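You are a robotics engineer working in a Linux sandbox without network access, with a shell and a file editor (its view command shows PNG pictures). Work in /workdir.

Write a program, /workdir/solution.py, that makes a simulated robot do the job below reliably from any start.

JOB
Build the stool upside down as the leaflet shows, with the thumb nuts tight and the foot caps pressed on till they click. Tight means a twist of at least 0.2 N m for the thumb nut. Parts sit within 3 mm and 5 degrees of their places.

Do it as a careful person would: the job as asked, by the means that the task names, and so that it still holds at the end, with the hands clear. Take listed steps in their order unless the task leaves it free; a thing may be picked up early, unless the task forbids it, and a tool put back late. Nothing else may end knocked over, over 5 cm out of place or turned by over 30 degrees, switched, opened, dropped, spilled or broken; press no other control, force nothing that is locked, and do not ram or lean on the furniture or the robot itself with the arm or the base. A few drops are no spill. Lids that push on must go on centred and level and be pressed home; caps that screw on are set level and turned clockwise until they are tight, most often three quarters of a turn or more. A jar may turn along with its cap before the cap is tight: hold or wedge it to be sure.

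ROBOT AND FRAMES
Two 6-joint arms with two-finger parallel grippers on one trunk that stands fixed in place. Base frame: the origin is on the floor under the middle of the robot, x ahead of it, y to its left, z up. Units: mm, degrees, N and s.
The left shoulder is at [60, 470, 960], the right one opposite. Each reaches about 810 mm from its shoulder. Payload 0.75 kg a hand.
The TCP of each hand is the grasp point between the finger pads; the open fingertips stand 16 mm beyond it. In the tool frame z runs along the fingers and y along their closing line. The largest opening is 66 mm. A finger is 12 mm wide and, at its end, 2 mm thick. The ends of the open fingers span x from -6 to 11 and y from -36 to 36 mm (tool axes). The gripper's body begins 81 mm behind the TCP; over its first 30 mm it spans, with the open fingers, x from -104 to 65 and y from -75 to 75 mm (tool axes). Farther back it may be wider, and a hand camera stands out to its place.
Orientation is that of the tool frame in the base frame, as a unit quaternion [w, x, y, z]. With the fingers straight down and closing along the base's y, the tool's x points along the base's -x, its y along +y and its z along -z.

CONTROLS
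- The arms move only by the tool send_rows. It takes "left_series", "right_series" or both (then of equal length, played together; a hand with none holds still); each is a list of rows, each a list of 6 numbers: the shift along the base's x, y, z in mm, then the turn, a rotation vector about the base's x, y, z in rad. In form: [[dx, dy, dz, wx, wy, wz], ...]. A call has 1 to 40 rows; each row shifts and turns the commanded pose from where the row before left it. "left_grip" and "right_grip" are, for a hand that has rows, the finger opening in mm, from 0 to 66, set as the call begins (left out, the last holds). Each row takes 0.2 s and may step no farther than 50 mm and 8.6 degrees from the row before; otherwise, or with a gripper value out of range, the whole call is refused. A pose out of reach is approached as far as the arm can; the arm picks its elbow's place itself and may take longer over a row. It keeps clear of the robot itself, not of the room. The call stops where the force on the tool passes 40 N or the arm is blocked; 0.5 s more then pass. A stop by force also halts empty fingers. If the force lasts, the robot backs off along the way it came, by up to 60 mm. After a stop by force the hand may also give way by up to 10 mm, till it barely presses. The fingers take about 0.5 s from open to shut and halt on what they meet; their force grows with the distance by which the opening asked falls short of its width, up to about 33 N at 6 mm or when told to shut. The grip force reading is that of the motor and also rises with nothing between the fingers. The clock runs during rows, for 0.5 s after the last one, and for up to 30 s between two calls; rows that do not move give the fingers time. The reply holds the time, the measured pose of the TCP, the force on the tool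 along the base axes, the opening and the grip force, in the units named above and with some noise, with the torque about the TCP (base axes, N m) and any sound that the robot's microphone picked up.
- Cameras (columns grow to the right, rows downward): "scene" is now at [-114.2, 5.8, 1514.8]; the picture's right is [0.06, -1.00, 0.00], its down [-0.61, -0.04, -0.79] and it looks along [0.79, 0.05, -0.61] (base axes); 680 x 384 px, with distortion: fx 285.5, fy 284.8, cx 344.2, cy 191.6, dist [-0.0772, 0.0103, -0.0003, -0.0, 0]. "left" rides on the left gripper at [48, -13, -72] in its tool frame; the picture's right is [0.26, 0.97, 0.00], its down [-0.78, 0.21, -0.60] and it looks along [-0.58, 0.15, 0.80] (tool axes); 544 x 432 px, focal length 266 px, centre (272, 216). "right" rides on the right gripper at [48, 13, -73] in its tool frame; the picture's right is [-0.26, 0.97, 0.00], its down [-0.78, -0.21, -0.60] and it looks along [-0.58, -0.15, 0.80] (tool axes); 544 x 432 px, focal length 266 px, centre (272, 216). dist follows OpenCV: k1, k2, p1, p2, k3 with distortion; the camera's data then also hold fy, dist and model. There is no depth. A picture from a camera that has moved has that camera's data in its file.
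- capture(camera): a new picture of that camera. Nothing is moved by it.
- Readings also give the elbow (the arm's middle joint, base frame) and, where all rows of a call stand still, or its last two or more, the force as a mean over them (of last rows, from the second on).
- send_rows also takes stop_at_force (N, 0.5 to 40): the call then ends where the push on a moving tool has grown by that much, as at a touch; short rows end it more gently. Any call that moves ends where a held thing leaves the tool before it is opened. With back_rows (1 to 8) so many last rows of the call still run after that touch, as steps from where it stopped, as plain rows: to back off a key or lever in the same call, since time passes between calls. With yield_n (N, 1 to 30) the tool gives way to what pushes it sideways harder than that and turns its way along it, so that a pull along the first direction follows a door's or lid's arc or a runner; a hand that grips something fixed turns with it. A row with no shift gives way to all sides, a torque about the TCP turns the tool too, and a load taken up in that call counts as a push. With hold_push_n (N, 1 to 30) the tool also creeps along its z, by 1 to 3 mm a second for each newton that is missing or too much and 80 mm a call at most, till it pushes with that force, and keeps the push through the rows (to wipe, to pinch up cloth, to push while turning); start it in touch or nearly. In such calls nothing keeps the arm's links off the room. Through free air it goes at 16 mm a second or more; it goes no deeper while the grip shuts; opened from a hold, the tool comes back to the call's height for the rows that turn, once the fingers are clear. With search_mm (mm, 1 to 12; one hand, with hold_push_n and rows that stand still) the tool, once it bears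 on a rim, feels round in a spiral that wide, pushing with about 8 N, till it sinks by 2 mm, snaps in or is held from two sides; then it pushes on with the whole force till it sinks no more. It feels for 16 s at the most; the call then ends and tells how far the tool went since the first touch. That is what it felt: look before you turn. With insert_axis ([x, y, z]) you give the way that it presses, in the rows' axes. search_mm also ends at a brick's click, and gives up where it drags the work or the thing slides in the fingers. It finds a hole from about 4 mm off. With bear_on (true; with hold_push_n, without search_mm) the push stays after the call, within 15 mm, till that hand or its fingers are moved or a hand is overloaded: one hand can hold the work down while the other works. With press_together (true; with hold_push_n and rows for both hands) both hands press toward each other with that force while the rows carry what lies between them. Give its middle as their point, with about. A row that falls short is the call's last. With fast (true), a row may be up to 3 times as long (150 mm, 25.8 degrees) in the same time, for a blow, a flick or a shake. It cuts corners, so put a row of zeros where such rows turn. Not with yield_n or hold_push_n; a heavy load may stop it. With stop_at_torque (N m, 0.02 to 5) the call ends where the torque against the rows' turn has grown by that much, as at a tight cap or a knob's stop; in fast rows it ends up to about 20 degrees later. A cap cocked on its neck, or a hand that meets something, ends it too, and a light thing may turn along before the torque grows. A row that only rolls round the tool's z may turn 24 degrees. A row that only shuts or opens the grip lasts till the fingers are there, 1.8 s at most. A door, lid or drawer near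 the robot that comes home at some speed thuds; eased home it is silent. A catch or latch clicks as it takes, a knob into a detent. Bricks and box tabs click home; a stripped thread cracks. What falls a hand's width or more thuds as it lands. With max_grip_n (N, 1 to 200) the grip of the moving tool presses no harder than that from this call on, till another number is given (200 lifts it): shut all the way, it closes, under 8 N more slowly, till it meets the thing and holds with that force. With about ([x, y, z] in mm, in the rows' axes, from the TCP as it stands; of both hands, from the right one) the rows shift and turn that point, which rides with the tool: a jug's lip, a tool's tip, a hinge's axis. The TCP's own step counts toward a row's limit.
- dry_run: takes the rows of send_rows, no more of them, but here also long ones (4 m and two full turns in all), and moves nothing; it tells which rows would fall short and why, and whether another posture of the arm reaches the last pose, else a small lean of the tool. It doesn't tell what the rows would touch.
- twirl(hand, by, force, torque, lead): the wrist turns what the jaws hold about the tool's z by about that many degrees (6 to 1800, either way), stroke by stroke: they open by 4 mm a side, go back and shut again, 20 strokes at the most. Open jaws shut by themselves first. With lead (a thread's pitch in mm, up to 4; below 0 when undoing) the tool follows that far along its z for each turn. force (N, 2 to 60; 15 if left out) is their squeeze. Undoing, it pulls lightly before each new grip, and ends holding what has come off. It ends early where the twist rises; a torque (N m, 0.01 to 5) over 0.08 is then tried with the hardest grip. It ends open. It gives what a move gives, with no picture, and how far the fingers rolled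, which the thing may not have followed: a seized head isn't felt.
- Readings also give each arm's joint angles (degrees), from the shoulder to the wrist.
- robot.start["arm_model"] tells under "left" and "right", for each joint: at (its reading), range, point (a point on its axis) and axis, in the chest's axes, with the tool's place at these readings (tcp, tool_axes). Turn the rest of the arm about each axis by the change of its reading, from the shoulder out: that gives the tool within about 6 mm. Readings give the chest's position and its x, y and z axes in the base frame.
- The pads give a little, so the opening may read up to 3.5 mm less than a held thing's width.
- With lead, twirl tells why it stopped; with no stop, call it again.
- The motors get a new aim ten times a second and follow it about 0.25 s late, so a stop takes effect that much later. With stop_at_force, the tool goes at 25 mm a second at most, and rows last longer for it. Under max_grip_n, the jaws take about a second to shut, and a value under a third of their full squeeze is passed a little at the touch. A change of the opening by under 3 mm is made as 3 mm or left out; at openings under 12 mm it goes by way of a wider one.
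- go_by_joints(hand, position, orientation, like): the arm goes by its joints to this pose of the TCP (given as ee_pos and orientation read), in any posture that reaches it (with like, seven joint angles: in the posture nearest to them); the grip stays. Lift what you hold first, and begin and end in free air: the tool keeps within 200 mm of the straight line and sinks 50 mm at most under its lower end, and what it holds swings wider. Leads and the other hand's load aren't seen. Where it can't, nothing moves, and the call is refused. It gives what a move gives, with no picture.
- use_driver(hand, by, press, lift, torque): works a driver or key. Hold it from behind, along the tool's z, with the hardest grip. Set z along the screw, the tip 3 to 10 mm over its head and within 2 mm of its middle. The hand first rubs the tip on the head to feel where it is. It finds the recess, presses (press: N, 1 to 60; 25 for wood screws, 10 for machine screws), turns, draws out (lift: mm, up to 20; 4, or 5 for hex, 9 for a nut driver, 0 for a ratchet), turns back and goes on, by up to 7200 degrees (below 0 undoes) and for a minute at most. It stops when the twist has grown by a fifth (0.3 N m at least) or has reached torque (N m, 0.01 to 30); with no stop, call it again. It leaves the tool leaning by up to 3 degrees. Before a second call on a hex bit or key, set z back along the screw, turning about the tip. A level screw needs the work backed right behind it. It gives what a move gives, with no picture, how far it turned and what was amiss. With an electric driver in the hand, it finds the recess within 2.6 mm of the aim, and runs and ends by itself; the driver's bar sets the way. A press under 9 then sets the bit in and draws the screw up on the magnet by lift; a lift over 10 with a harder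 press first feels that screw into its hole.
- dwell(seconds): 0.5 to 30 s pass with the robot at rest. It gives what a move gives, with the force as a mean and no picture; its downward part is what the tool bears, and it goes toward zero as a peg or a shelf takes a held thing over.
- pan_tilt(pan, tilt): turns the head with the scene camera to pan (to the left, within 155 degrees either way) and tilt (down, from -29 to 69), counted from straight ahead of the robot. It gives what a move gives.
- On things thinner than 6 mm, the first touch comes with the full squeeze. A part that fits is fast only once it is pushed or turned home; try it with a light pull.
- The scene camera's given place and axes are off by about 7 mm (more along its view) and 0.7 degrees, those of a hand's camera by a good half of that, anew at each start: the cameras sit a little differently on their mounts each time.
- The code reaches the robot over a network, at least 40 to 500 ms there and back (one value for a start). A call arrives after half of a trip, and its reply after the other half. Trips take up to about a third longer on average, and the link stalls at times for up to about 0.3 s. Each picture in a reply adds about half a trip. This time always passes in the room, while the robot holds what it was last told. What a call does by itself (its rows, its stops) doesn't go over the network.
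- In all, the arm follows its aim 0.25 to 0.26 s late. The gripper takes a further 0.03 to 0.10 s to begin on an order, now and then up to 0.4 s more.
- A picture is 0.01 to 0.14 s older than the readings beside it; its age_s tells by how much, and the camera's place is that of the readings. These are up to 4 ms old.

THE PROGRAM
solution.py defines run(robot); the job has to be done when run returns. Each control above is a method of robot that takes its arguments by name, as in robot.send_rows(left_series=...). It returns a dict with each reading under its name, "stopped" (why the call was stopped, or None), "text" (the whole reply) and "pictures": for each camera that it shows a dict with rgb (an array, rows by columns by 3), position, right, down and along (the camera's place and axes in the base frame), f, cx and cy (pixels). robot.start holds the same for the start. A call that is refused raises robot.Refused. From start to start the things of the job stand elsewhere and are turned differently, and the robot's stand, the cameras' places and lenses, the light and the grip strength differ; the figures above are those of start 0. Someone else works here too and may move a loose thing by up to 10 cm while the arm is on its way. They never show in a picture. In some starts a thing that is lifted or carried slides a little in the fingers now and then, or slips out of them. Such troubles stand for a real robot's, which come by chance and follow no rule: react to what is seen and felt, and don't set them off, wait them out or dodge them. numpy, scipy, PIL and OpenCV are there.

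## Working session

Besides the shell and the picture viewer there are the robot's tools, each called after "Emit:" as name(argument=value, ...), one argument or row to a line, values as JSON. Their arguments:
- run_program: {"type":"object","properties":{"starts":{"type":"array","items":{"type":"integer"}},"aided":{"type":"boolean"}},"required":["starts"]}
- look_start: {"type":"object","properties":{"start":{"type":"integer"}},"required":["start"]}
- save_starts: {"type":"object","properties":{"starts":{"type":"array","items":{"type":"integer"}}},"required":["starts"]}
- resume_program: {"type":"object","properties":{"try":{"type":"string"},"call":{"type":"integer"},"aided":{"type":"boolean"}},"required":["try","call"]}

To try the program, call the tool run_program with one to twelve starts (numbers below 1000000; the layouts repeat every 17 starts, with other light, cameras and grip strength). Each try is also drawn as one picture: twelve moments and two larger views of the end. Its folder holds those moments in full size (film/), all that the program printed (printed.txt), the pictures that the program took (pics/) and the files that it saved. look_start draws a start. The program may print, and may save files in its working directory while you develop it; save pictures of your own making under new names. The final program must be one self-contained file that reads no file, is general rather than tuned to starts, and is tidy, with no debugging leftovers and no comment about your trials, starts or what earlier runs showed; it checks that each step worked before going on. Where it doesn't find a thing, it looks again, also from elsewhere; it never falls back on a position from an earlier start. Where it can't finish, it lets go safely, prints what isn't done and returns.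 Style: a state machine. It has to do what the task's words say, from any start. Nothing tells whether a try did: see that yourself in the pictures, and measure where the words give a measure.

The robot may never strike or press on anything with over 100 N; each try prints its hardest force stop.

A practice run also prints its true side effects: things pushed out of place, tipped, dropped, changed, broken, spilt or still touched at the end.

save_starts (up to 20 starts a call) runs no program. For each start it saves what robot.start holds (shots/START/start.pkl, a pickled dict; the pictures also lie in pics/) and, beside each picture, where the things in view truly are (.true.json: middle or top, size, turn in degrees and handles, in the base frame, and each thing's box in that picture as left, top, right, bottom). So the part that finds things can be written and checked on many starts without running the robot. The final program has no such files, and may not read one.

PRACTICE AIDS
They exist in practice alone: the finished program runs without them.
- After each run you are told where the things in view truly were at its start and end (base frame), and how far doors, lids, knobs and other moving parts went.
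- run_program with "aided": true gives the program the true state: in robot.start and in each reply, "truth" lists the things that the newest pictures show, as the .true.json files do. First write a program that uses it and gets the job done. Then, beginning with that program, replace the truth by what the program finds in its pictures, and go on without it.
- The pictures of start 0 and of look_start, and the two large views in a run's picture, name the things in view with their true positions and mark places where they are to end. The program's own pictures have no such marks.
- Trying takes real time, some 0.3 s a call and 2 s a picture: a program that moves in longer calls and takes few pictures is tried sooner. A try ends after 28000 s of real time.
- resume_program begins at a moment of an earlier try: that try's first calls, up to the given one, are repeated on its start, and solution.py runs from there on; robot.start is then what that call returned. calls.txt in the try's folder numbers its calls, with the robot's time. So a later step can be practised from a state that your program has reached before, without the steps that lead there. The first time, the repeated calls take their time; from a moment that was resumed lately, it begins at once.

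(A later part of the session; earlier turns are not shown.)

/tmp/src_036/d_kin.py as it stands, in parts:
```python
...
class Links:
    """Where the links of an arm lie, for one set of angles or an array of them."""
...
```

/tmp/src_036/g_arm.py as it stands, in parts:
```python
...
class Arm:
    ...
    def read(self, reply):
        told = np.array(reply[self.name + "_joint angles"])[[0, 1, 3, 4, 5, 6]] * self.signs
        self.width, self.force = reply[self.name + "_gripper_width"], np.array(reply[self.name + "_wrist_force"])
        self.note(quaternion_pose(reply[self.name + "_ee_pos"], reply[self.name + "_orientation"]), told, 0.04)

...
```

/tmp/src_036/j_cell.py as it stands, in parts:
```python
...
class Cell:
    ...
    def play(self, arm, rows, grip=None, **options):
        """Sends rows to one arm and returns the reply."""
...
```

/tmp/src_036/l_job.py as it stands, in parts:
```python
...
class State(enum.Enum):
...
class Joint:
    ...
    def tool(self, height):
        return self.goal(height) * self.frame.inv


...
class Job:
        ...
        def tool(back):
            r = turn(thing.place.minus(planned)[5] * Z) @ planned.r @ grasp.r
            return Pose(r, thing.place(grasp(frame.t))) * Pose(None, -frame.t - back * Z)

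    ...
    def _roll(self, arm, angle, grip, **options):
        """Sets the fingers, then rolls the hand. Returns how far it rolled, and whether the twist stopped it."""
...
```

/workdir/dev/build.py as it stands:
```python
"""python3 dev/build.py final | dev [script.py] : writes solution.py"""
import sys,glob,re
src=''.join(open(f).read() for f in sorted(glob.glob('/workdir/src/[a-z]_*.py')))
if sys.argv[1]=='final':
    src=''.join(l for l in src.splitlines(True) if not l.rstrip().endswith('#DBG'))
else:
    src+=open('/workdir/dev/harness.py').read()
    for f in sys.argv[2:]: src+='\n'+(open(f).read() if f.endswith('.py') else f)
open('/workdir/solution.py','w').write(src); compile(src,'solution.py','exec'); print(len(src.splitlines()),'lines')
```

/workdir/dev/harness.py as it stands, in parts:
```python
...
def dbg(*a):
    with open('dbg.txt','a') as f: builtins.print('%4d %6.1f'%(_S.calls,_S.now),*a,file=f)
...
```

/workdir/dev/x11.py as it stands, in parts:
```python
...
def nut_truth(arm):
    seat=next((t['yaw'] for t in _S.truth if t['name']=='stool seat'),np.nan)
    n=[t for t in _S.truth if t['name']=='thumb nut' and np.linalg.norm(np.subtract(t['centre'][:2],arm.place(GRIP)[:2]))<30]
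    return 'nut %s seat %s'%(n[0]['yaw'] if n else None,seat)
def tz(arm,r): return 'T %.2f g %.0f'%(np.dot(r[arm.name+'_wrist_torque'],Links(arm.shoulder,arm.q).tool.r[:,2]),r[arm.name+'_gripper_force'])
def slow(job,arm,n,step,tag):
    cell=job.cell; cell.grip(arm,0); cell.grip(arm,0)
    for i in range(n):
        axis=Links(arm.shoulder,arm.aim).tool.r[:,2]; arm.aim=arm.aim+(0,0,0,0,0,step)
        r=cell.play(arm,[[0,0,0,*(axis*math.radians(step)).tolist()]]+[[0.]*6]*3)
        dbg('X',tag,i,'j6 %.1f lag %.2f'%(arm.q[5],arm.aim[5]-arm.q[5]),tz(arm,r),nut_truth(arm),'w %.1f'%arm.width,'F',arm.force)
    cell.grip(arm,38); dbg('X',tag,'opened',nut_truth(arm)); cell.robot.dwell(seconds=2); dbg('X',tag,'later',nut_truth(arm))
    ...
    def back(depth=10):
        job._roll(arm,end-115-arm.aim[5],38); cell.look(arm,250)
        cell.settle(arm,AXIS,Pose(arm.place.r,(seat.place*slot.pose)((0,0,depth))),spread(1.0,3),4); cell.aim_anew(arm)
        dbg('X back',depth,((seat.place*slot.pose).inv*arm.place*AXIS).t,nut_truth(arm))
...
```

```bash
cd /workdir; grep " X " runs/037_start250/dbg.txt | cut -c13-330
```

```text
X back 10 [-0.61 -0.47 10.19] nut 63.0 seat -176.0
X A 0 j6 -43.6 lag 0.98 T -0.18 g 24 nut 61.0 seat -176.0 w 25.0 F [-0.7 -1.1  0.4]
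X A 1 j6 -39.7 lag 1.05 T -0.27 g 24 nut 57.0 seat -176.0 w 25.0 F [ 0.  -0.6  0.2]
X A 2 j6 -36.1 lag 1.47 T -0.23 g 24 nut 55.0 seat -176.0 w 25.0 F [0.8 0.9 0.2]
X A 3 j6 -31.7 lag 1.05 T -0.19 g 24 nut 54.0 seat -176.0 w 25.1 F [1.9 1.4 0.7]
X A 4 j6 -27.6 lag 0.91 T -0.18 g 24 nut 54.0 seat -176.0 w 25.2 F [-1.  -0.7  1. ]
X A 5 j6 -23.3 lag 0.65 T -0.16 g 24 nut 53.0 seat -176.0 w 25.1 F [ 1.6  0.  -0.7]
X A 6 j6 -19.4 lag 0.74 T -0.10 g 24 nut 53.0 seat -176.0 w 25.0 F [1.8 2.  1. ]
X A 7 j6 -15.4 lag 0.70 T -0.16 g 24 nut 53.0 seat -176.0 w 24.7 F [ 1.7  1.2 -0.9]
X A 8 j6 -11.7 lag 1.07 T -0.21 g 24 nut 53.0 seat -176.0 w 24.6 F [ 1.7  1.  -0.8]
X A 9 j6 -7.4 lag 0.74 T -0.17 g 24 nut 52.0 seat -176.0 w 24.6 F [1.1 0.3 0.4]
X A 10 j6 -3.6 lag 0.91 T -0.21 g 25 nut 52.0 seat -176.0 w 24.7 F [ 1.1  1.2 -1.1]
X A 11 j6 0.3 lag 1.01 T -0.17 g 24 nut 52.0 seat -176.0 w 24.6 F [1.7 0.5 0.3]
X A 12 j6 4.1 lag 1.24 T -0.25 g 24 nut 51.0 seat -176.0 w 24.5 F [ 1.5 -1.5 -0.1]
X A 13 j6 8.3 lag 1.02 T -0.25 g 24 nut 51.0 seat -176.0 w 24.7 F [-0.9 -1.9  0.1]
X A 14 j6 11.8 lag 1.59 T -0.32 g 24 nut 49.0 seat -176.0 w 24.7 F [-0.4 -2.1  2.4]
X A 15 j6 15.8 lag 1.56 T -0.38 g 24 nut 48.0 seat -176.0 w 24.7 F [-1.9 -5.4  0.3]
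X A 16 j6 19.8 lag 1.54 T -0.39 g 24 nut 45.0 seat -176.0 w 24.8 F [-1.6 -3.6  4.8]
X A 17 j6 23.6 lag 1.69 T -0.39 g 24 nut 44.0 seat -176.0 w 24.8 F [-3.2 -4.7  5.4]
X A 18 j6 27.8 lag 1.52 T -0.39 g 25 nut 44.0 seat -176.0 w 25.0 F [-3.2 -4.9  6. ]
X A 19 j6 32.0 lag 1.37 T -0.25 g 24 nut 43.0 seat -176.0 w 24.7 F [-3.9 -6.6  5.1]
X A 20 j6 36.0 lag 1.32 T -0.30 g 24 nut 43.0 seat -176.0 w 24.5 F [-5.4 -6.   6.8]
X A 21 j6 40.5 lag 0.84 T -0.10 g 24 nut 42.0 seat -176.0 w 24.8 F [-4.2 -4.7  2.1]
X A opened nut 43.0 seat -176.0
X A later nut 43.0 seat -176.0
X back 10 [-1.24 -0.81 10.46] nut 43.0 seat -176.0
X fast (np.float64(26.370662995005215), True) nut 43.0 seat -176.0
X opened nut 42.0 seat -176.0
X back 10 [ 1.64 -1.25 10.42] nut 42.0 seat -176.0
X B 0 j6 -43.7 lag 0.88 T -0.21 g 24 nut 42.0 seat -176.0 w 24.8 F [3.  2.2 1. ]
X B 1 j6 -39.7 lag 0.90 T -0.25 g 24 nut 42.0 seat -176.0 w 24.8 F [1.2 1.2 0.4]
X B 2 j6 -35.8 lag 0.98 T -0.19 g 24 nut 42.0 seat -176.0 w 24.8 F [2.5 1.  0.2]
X B 3 j6 -31.6 lag 0.78 T -0.12 g 24 nut 42.0 seat -176.0 w 24.7 F [-0.5  0.4 -0.3]
X B 4 j6 -27.7 lag 0.90 T -0.21 g 24 nut 42.0 seat -176.0 w 24.7 F [ 1.9  0.8 -0.3]
X B 5 j6 -23.9 lag 1.10 T -0.25 g 25 nut 41.0 seat -176.0 w 24.8 F [ 2.5  0.  -0.8]
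X B 6 j6 -20.1 lag 1.30 T -0.29 g 24 nut 41.0 seat -176.0 w 25.0 F [ 1.8  1.3 -0.2]
X B 7 j6 -16.0 lag 1.16 T -0.22 g 24 nut 41.0 seat -176.0 w 25.0 F [2. 0. 1.]
X B 8 j6 -11.9 lag 1.07 T -0.22 g 24 nut 40.0 seat -176.0 w 25.0 F [ 1.4  1.5 -0.7]
X B 9 j6 -7.4 lag 0.57 T -0.16 g 24 nut 40.0 seat -176.0 w 24.8 F [ 0.4  0.4 -0.1]
X B 10 j6 -3.6 lag 0.77 T -0.20 g 24 nut 40.0 seat -176.0 w 24.7 F [ 1.5  0.6 -0.2]
X B 11 j6 0.3 lag 0.92 T -0.23 g 24 nut 40.0 seat -176.0 w 24.6 F [ 2.9  1.8 -0.1]
X B opened nut 40.0 seat -176.0
X B later nut 40.0 seat -176.0
X back 6 [-0.16 -0.49  6.96] nut 40.0 seat -176.0
X deep 0 j6 -43.7 lag 0.92 T -0.18 g 25 nut 40.0 seat -176.0 w 24.7 F [-1.3 -1.   0.8]
X deep 1 j6 -39.7 lag 0.94 T -0.22 g 24 nut 40.0 seat -176.0 w 24.7 F [-0.8 -1.6 -0.1]
X deep 2 j6 -35.7 lag 0.97 T -0.24 g 24 nut 39.0 seat -176.0 w 24.8 F [2.2 0.6 2.7]
X deep 3 j6 -31.3 lag 0.59 T -0.20 g 24 nut 39.0 seat -176.0 w 24.7 F [ 0.3 -0.2  0.2]
X deep 4 j6 -27.3 lag 0.59 T -0.15 g 24 nut 39.0 seat -176.0 w 24.7 F [-0.2 -1.4  0.3]
X deep 5 j6 -23.6 lag 0.91 T -0.23 g 24 nut 39.0 seat -176.0 w 24.7 F [-0.2 -0.9  0.9]
X deep 6 j6 -19.9 lag 1.17 T -0.30 g 24 nut 39.0 seat -176.0 w 24.8 F [3.9 2.5 3.1]
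X deep 7 j6 -15.7 lag 1.01 T -0.23 g 24 nut 39.0 seat -176.0 w 25.0 F [ 1.7  0.4 -0.3]
X deep 8 j6 -11.7 lag 0.93 T -0.21 g 24 nut 38.0 seat -176.0 w 25.0 F [ 1.6  0.8 -0.2]
X deep 9 j6 -7.7 lag 0.96 T -0.13 g 23 nut 38.0 seat -176.0 w 25.0 F [3.1 0.7 0.1]
X deep 10 j6 -3.3 lag 0.59 T -0.11 g 24 nut 38.0 seat -176.0 w 24.8 F [2.5 0.4 0. ]
X deep 11 j6 0.2 lag 1.04 T -0.16 g 24 nut 38.0 seat -176.0 w 24.7 F [ 1.6  1.2 -0.2]
X deep opened nut 38.0 seat -176.0
X deep later nut 38.0 seat -176.0
X back 10 [ 0.77  1.02 10.32] nut 38.0 seat -176.0
X twirl 0.2 nut 38.0 seat -176.0 ['fingers rolled: 0.0', 'strokes: 2', 'stopped: the twist at the wrist rose to the torque asked for']
X twirl 0.3 nut 38.0 seat -176.0 ['fingers rolled: 7.0', 'strokes: 2', 'stopped: the twist at the wrist rose to the torque asked for']
```

```bash
cd /workdir; python3 - <<'EOF'
s=open('/workdir/dev/x11.py').read()
head=s.split("    back(); slow(job,arm,22,4,'A')")[0]
open('/workdir/dev/x11_head.py','w').write(head)
open('/workdir/dev/x12.py','w').write(head+'''
    def stroke(n,step,tag,**o):
        axis=Links(arm.shoulder,arm.aim).tool.r[:,2]; arm.aim=arm.aim+(0,0,0,0,0,step*n); b=arm.q[5]
        r=cell.play(arm,[[0.]*6]*3+[[0,0,0,*(axis*math.radians(step)).tolist()]]*n,0,**o)
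        dbg('X',tag,'turned %.0f lag %.2f'%(arm.q[5]-b,arm.aim[5]-arm.q[5]),bool(r['stopped']),tz(arm,r),nut_truth(arm),'w %.1f'%arm.width,'F',arm.force)
    back(); job._roll(arm,35,38); stroke(5,-6,'undo'); slow(job,arm,24,2,'cal')
    for i in range(5): back(); stroke(5,21,'fast')
    for i in range(2): back(); stroke(15,7,'medium')
    job.state=State.DONE; job.finish=lambda:None
''')
EOF
python3 dev/build.py dev dev/x12.py
```

```text
3082 lines
```

Emit:
resume_program(
  try="036_start250",
  call=555,
  aided=true,
)

```text
start 250: the program ran to its end; ended at 911 s after 72 calls; force stops 0; side effects: st nut2 is still touched; picture: runs/038_start250/film.png
truly, at the start (base frame, mm): stool seat middle [457.0, -22.0, 761.0], turned -176.0 degrees; tie strap middle [367.0, 287.0, 756.0], turned -73.0 degrees; tie strap middle [419.0, 303.0, 756.0], turned -73.0 degrees; gold stool leg middle [605.0, 429.0, 829.0], turned 39.0 degrees; washer middle [368.0, -268.0, 759.0], turned -77.0 degrees; gold stool leg middle [603.0, 229.0, 829.0], turned 27.0 degrees; washer middle [379.0, -317.0, 759.0], turned -77.0 degrees; gold stool leg middle [508.0, -273.0, 829.0], turned -11.0 degrees; washer middle [390.0, -366.0, 759.0], turned -77.0 degrees; gold stool leg middle [714.0, -404.0, 829.0], turned -57.0 degrees; washer middle [401.0, -414.0, 759.0], turned -77.0 degrees; thumb nut middle [678.0, -294.0, 748.0], turned 78.0 degrees; foot cap middle [320.0, 476.0, 752.0], turned -167.0 degrees; thumb nut middle [262.0, -135.0, 748.0], turned 38.0 degrees; foot cap middle [276.0, 281.0, 752.0], turned -118.0 degrees; thumb nut middle [337.0, -476.0, 748.0], turned 10.0 degrees
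truly, at the end (base frame, mm): stool seat middle [457.0, -22.0, 761.0], turned -176.0 degrees; tie strap middle [463.0, -92.0, 767.0], turned -176.0 degrees; tie strap middle [452.0, 47.0, 767.0], turned -176.0 degrees; gold stool leg middle [367.0, 56.0, 851.0], turned -86.0 degrees; washer middle [522.0, 53.0, 771.0], turned -17.0 degrees; gold stool leg middle [536.0, 68.0, 851.0], turned -176.0 degrees; washer middle [383.0, 43.0, 771.0], turned -119.0 degrees; gold stool leg middle [378.0, -113.0, 851.0], turned 4.0 degrees; washer middle [392.0, -97.0, 771.0], turned -74.0 degrees; gold stool leg middle [547.0, -102.0, 851.0], turned 93.0 degrees; washer middle [532.0, -88.0, 771.0], turned 89.0 degrees; foot cap middle [320.0, 476.0, 752.0], turned -167.0 degrees; thumb nut middle [262.0, -135.0, 748.0], turned 38.0 degrees; foot cap middle [276.0, 281.0, 752.0], turned -118.0 degrees; thumb nut middle [392.0, -97.0, 780.0], turned 44.0 degrees; foot cap middle [489.0, 197.0, 752.0], turned 29.0 degrees
```

```bash
cd /workdir; grep " X " runs/038_start250/dbg.txt | cut -c13-330 | sed 's/ seat -176.0//; s/ g 24//' | grep -v "X back"
```

```text
X undo turned -29 lag -0.56 False T 0.10 nut 92.0 w 25.0 F [1.1 0.2 2.7]
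X cal 0 j6 -40.4 lag 0.74 T -0.04 nut 91.0 w 25.0 F [ 1.8  1.4 -0.1]
X cal 1 j6 -38.0 lag 0.32 T -0.04 nut 88.0 w 25.0 F [-2.3 -2.6 -0.7]
X cal 2 j6 -36.5 lag 0.86 T -0.09 nut 87.0 w 25.0 F [2.2 2.6 0.6]
X cal 3 j6 -33.9 lag 0.26 T -0.05 nut 85.0 w 25.0 F [2.3 1.6 0.4]
X cal 4 j6 -32.5 lag 0.82 T -0.06 nut 83.0 w 25.0 F [2.5 2.4 0.4]
X cal 5 j6 -30.1 lag 0.48 T -0.05 nut 81.0 w 24.8 F [-0.8 -1.4 -1.4]
X cal 6 j6 -28.1 lag 0.40 T -0.08 nut 79.0 w 24.8 F [-0.9 -2.3 -1.4]
X cal 7 j6 -26.4 lag 0.71 T -0.12 nut 77.0 w 24.8 F [ 2.1  1.3 -0.4]
X cal 8 j6 -24.2 lag 0.50 T -0.08 nut 75.0 w 24.8 F [1.7 1.1 0.8]
X cal 9 j6 -22.0 lag 0.37 T -0.12 nut 73.0 w 24.8 F [ 0.3 -1.3  0.8]
X cal 10 j6 -20.6 lag 0.94 T -0.18 g 23 nut 72.0 w 24.7 F [ 1.1 -1.1  0.2]
X cal 11 j6 -18.5 lag 0.85 T -0.12 nut 70.0 w 24.7 F [1.7 0.6 0.1]
X cal 12 j6 -16.4 lag 0.72 T -0.11 nut 68.0 w 24.7 F [0.9 1.  0.7]
X cal 13 j6 -14.7 lag 1.03 T -0.19 nut 67.0 w 24.7 F [ 0.8  0.4 -0.5]
X cal 14 j6 -12.6 lag 0.96 T -0.14 nut 67.0 w 24.6 F [ 1.9 -0.7 -0.2]
X cal 15 j6 -10.7 lag 1.03 T -0.18 g 25 nut 66.0 w 24.5 F [ 0.9 -1.4 -0.8]
X cal 16 j6 -8.7 lag 1.04 T -0.12 nut 65.0 w 24.6 F [ 0.  -1.4 -0.4]
X cal 17 j6 -6.9 lag 1.22 T -0.19 nut 64.0 w 24.6 F [ 0.1 -1.4  0. ]
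X cal 18 j6 -4.4 lag 0.77 T -0.11 nut 63.0 w 24.6 F [-0.4 -1.6  0. ]
X cal 19 j6 -2.9 lag 1.22 T -0.21 nut 62.0 w 24.6 F [-0.5 -2.2  0.2]
X cal 20 j6 -0.9 lag 1.26 T -0.25 g 23 nut 60.0 w 24.6 F [-0.3 -1.2  0.1]
X cal 21 j6 0.9 lag 1.43 T -0.26 nut 58.0 w 24.6 F [ 0.5 -1.4  1.1]
X cal 22 j6 3.1 lag 1.24 T -0.22 g 23 nut 57.0 w 24.6 F [ 0.2 -2.   3.3]
X cal 23 j6 5.0 lag 1.38 T -0.29 nut 56.0 w 24.6 F [-0.6 -3.6 -0.7]
X cal opened nut 56.0
X cal later nut 56.0
X fast turned 103 lag 1.62 False T -0.32 nut 51.0 w 25.2 F [ 2.7 -1.6  0.6]
X fast turned 103 lag 1.67 False T -0.33 nut 51.0 w 25.1 F [ 1.4 -5.3 -0.2]
X fast turned 103 lag 1.78 False T -0.30 nut 50.0 w 25.1 F [ 2.  -1.1 -0.1]
X fast turned 103 lag 1.95 False T -0.29 nut 50.0 w 25.1 F [ 1.5 -2.  -0.2]
X fast turned 103 lag 1.87 False T -0.33 nut 49.0 w 25.0 F [2.7 1.2 0.7]
X medium turned 104 lag 1.48 False T -0.31 nut 48.0 w 25.0 F [ 1.1 -1.2  0.5]
X medium turned 105 lag 0.54 False T 0.02 nut 44.0 w 22.2 F [-7.2 -3.9  5.4]
```

```bash
cd /workdir; ls src dev; wc -l src/*; grep -n "def " src/l_job.py
```

```text
dev:
all.py
an1.py
an2.py
an3.py
an4.py
an5.py
an6.py
an7.py
an8.py
ba1.py
ba2.py
ba3.pkl
ba3.py
ba3b.pkl
ba4.py
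base.py
base2.py
build.py
crop.py
drift.py
e1.py
e2.py
e3.py
e4.py
ed.py
ev.sh
f1.py
f2.py
f3.py
f4.py
feel.py
fing.pkl
fing2.pkl
fits.py
h1.py
harness.py
inhand.py
kin.py
lg.sh
lib.py
mktruth.py
mktruth2.py
models.py
mont.py
n1.py
n2.py
n3.py
n4.py
n5.py
nutyaw.py
ov.py
p_caps.py
plot.py
relook.py
replay.py
rm.py
st.sh
stalls.py
strokes.py
t1.py
t2.py
t3.py
t4.py
t5.py
t6.py
t7.py
t8.py
t9.py
top.py
topview.py
tr.py
truth.pkl
tw.py
unused.py
upgrade.py
views.py
x1.py
x10.py
x11.py
x11_head.py
x12.py
x2.py
x3.py
x4.py
x5.py
x6.py
x7.py
x8.py
x9.py
xlib.py

src:
a_geom.py
b_pic.py
c_fit.py
d_kin.py
e_parts.py
f_belief.py
f_find.py
g_arm.py
h_world.py
i_room.py
j_cell.py
k_plan.py
l_job.py
   220 src/a_geom.py
   114 src/b_pic.py
    81 src/c_fit.py
    81 src/d_kin.py
    78 src/e_parts.py
   147 src/f_belief.py
   226 src/f_find.py
   244 src/g_arm.py
   336 src/h_world.py
   168 src/i_room.py
   226 src/j_cell.py
   410 src/k_plan.py
   653 src/l_job.py
  2984 total
20:    def __init__(self, kind, x, y, z, yaw=0.0):
24:    def holds(self, thing, seat):
32:    def seated(self, pose):
37:def stool_slots(grain):
50:    def __init__(self, move, world):
59:    def place(self):
63:    def frame(self):
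67:    def miss(self):
71:    def lean(self):
74:    def goal(self, height):
77:    def tool(self, height):
81:def clearance(thing, level):
88:    def __init__(self, robot):
96:    def run(self):
112:    def survey(self):
128:    def choose(self):
165:    def search(self):
177:    def recover(self):
202:    def draw_seat(self):
241:    def pick(self):
269:    def set_down(self):
292:    def fit(self):
316:    def check(self):
338:    def tighten(self):
344:        def height():
347:        def goal(r, back=0):
386:    def press(self):
393:        def goal(height):
412:    def regroup(self):
438:    def finish(self):
449:    def _rise(self, arm, height):
454:    def _leave_below(self, arm):
464:    def _sweep(self, near, step):
470:    def _overlook(self):
475:    def _look_at(self, point, eyes, **options):
486:    def _examine(self, thing, point):
500:    def _make_sure_of_stool(self, arm):
508:    def _close_in(self, move):
517:        def tool(back):
545:    def _raise_leg(self, move):
558:    def _hover(self, joint):
570:    def _put_on(self, joint, aside):
601:    def _start_thread(self, arm):
610:    def _look_at_held(self, arm):
621:    def _let_go(self, arm):
626:    def _withdraw(self, arm, handling):
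631:    def _press_home(self, arm, point):
641:    def _roll(self, arm, angle, grip, **options):
650:def run(robot):
```

```bash
cd /workdir; cat dev/x11_head.py; echo ------; cat dev/x12.py; echo -----; cat dev/stalls.py
```

```text
RESUME='/workdir/runs/036_start250/states/502.pkl'
def nut_truth(arm):
    seat=next((t['yaw'] for t in _S.truth if t['name']=='stool seat'),np.nan)
    n=[t for t in _S.truth if t['name']=='thumb nut' and np.linalg.norm(np.subtract(t['centre'][:2],arm.place(GRIP)[:2]))<30]
    return 'nut %s seat %s'%(n[0]['yaw'] if n else None,seat)
def tz(arm,r): return 'T %.2f g %.0f'%(np.dot(r[arm.name+'_wrist_torque'],Links(arm.shoulder,arm.q).tool.r[:,2]),r[arm.name+'_gripper_force'])
def slow(job,arm,n,step,tag):
    cell=job.cell; cell.grip(arm,0); cell.grip(arm,0)
    for i in range(n):
        axis=Links(arm.shoulder,arm.aim).tool.r[:,2]; arm.aim=arm.aim+(0,0,0,0,0,step)
        r=cell.play(arm,[[0,0,0,*(axis*math.radians(step)).tolist()]]+[[0.]*6]*3)
        dbg('X',tag,i,'j6 %.1f lag %.2f'%(arm.q[5],arm.aim[5]-arm.q[5]),tz(arm,r),nut_truth(arm),'w %.1f'%arm.width,'F',arm.force)
    cell.grip(arm,38); dbg('X',tag,'opened',nut_truth(arm)); cell.robot.dwell(seconds=2); dbg('X',tag,'later',nut_truth(arm))
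def PATCH(job):
    cell=job.cell; cell.take_in(cell.robot.start); arm=job.arms[1]; slot=job.slot; nut=slot.thing; seat=job.world.seat
    nut.pose=nut.pose.shifted(-5.8*Z); arm.parked=False
    cell.aim_anew(arm); end=arm.aim[5]
    def back(depth=10):
        job._roll(arm,end-115-arm.aim[5],38); cell.look(arm,250)
        cell.settle(arm,AXIS,Pose(arm.place.r,(seat.place*slot.pose)((0,0,depth))),spread(1.0,3),4); cell.aim_anew(arm)
        dbg('X back',depth,((seat.place*slot.pose).inv*arm.place*AXIS).t,nut_truth(arm))
------
RESUME='/workdir/runs/036_start250/states/502.pkl'
def nut_truth(arm):
    seat=next((t['yaw'] for t in _S.truth if t['name']=='stool seat'),np.nan)
    n=[t for t in _S.truth if t['name']=='thumb nut' and np.linalg.norm(np.subtract(t['centre'][:2],arm.place(GRIP)[:2]))<30]
    return 'nut %s seat %s'%(n[0]['yaw'] if n else None,seat)
def tz(arm,r): return 'T %.2f g %.0f'%(np.dot(r[arm.name+'_wrist_torque'],Links(arm.shoulder,arm.q).tool.r[:,2]),r[arm.name+'_gripper_force'])
def slow(job,arm,n,step,tag):
    cell=job.cell; cell.grip(arm,0); cell.grip(arm,0)
    for i in range(n):
        axis=Links(arm.shoulder,arm.aim).tool.r[:,2]; arm.aim=arm.aim+(0,0,0,0,0,step)
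        r=cell.play(arm,[[0,0,0,*(axis*math.radians(step)).tolist()]]+[[0.]*6]*3)
        dbg('X',tag,i,'j6 %.1f lag %.2f'%(arm.q[5],arm.aim[5]-arm.q[5]),tz(arm,r),nut_truth(arm),'w %.1f'%arm.width,'F',arm.force)
    cell.grip(arm,38); dbg('X',tag,'opened',nut_truth(arm)); cell.robot.dwell(seconds=2); dbg('X',tag,'later',nut_truth(arm))
def PATCH(job):
    cell=job.cell; cell.take_in(cell.robot.start); arm=job.arms[1]; slot=job.slot; nut=slot.thing; seat=job.world.seat
    nut.pose=nut.pose.shifted(-5.8*Z); arm.parked=False
    cell.aim_anew(arm); end=arm.aim[5]
    def back(depth=10):
        job._roll(arm,end-115-arm.aim[5],38); cell.look(arm,250)
        cell.settle(arm,AXIS,Pose(arm.place.r,(seat.place*slot.pose)((0,0,depth))),spread(1.0,3),4); cell.aim_anew(arm)
        dbg('X back',depth,((seat.place*slot.pose).inv*arm.place*AXIS).t,nut_truth(arm))

    def stroke(n,step,tag,**o):
        axis=Links(arm.shoulder,arm.aim).tool.r[:,2]; arm.aim=arm.aim+(0,0,0,0,0,step*n); b=arm.q[5]
        r=cell.play(arm,[[0.]*6]*3+[[0,0,0,*(axis*math.radians(step)).tolist()]]*n,0,**o)
        dbg('X',tag,'turned %.0f lag %.2f'%(arm.q[5]-b,arm.aim[5]-arm.q[5]),bool(r['stopped']),tz(arm,r),nut_truth(arm),'w %.1f'%arm.width,'F',arm.force)
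    back(); job._roll(arm,35,38); stroke(5,-6,'undo'); slow(job,arm,24,2,'cal')
    for i in range(5): back(); stroke(5,21,'fast')
    for i in range(2): back(); stroke(15,7,'medium')
    job.state=State.DONE; job.finish=lambda:None
-----
# last strokes of each tightening: turned(+ if stalled), total
import sys,glob,re
for f in sorted(sum((glob.glob(f'/workdir/runs/{p}/dbg.txt') for p in sys.argv[1:]),[])):
    print(f.split('/')[-2]); cur=None; out=[]
    for l in open(f):
        if ' strokes ' in l: cur=[l.split()[0],' '.join(l.split()[4:]),[]]; out.append(cur)
        m=re.search(r'STROKE (\d+) turned (-?\d+) twist ([\d.]+) width ([\d.]+) height (-?[\d.]+)',l)
        if m and cur: cur[2].append((int(m[2]),float(m[3])>0,float(m[5])))
    for c,info,s in out:
        if not s: continue
        tot=sum(a for a,_,_ in s); first=next((i for i,x in enumerate(s) if x[1]),len(s))
        print('   ',c,info,'n',len(s),'tot',tot,'h %.1f'%s[-1][2],'|',' '.join('%d%s'%(a,'*'*b) for a,b,_ in s[max(first-1,0):]))
```

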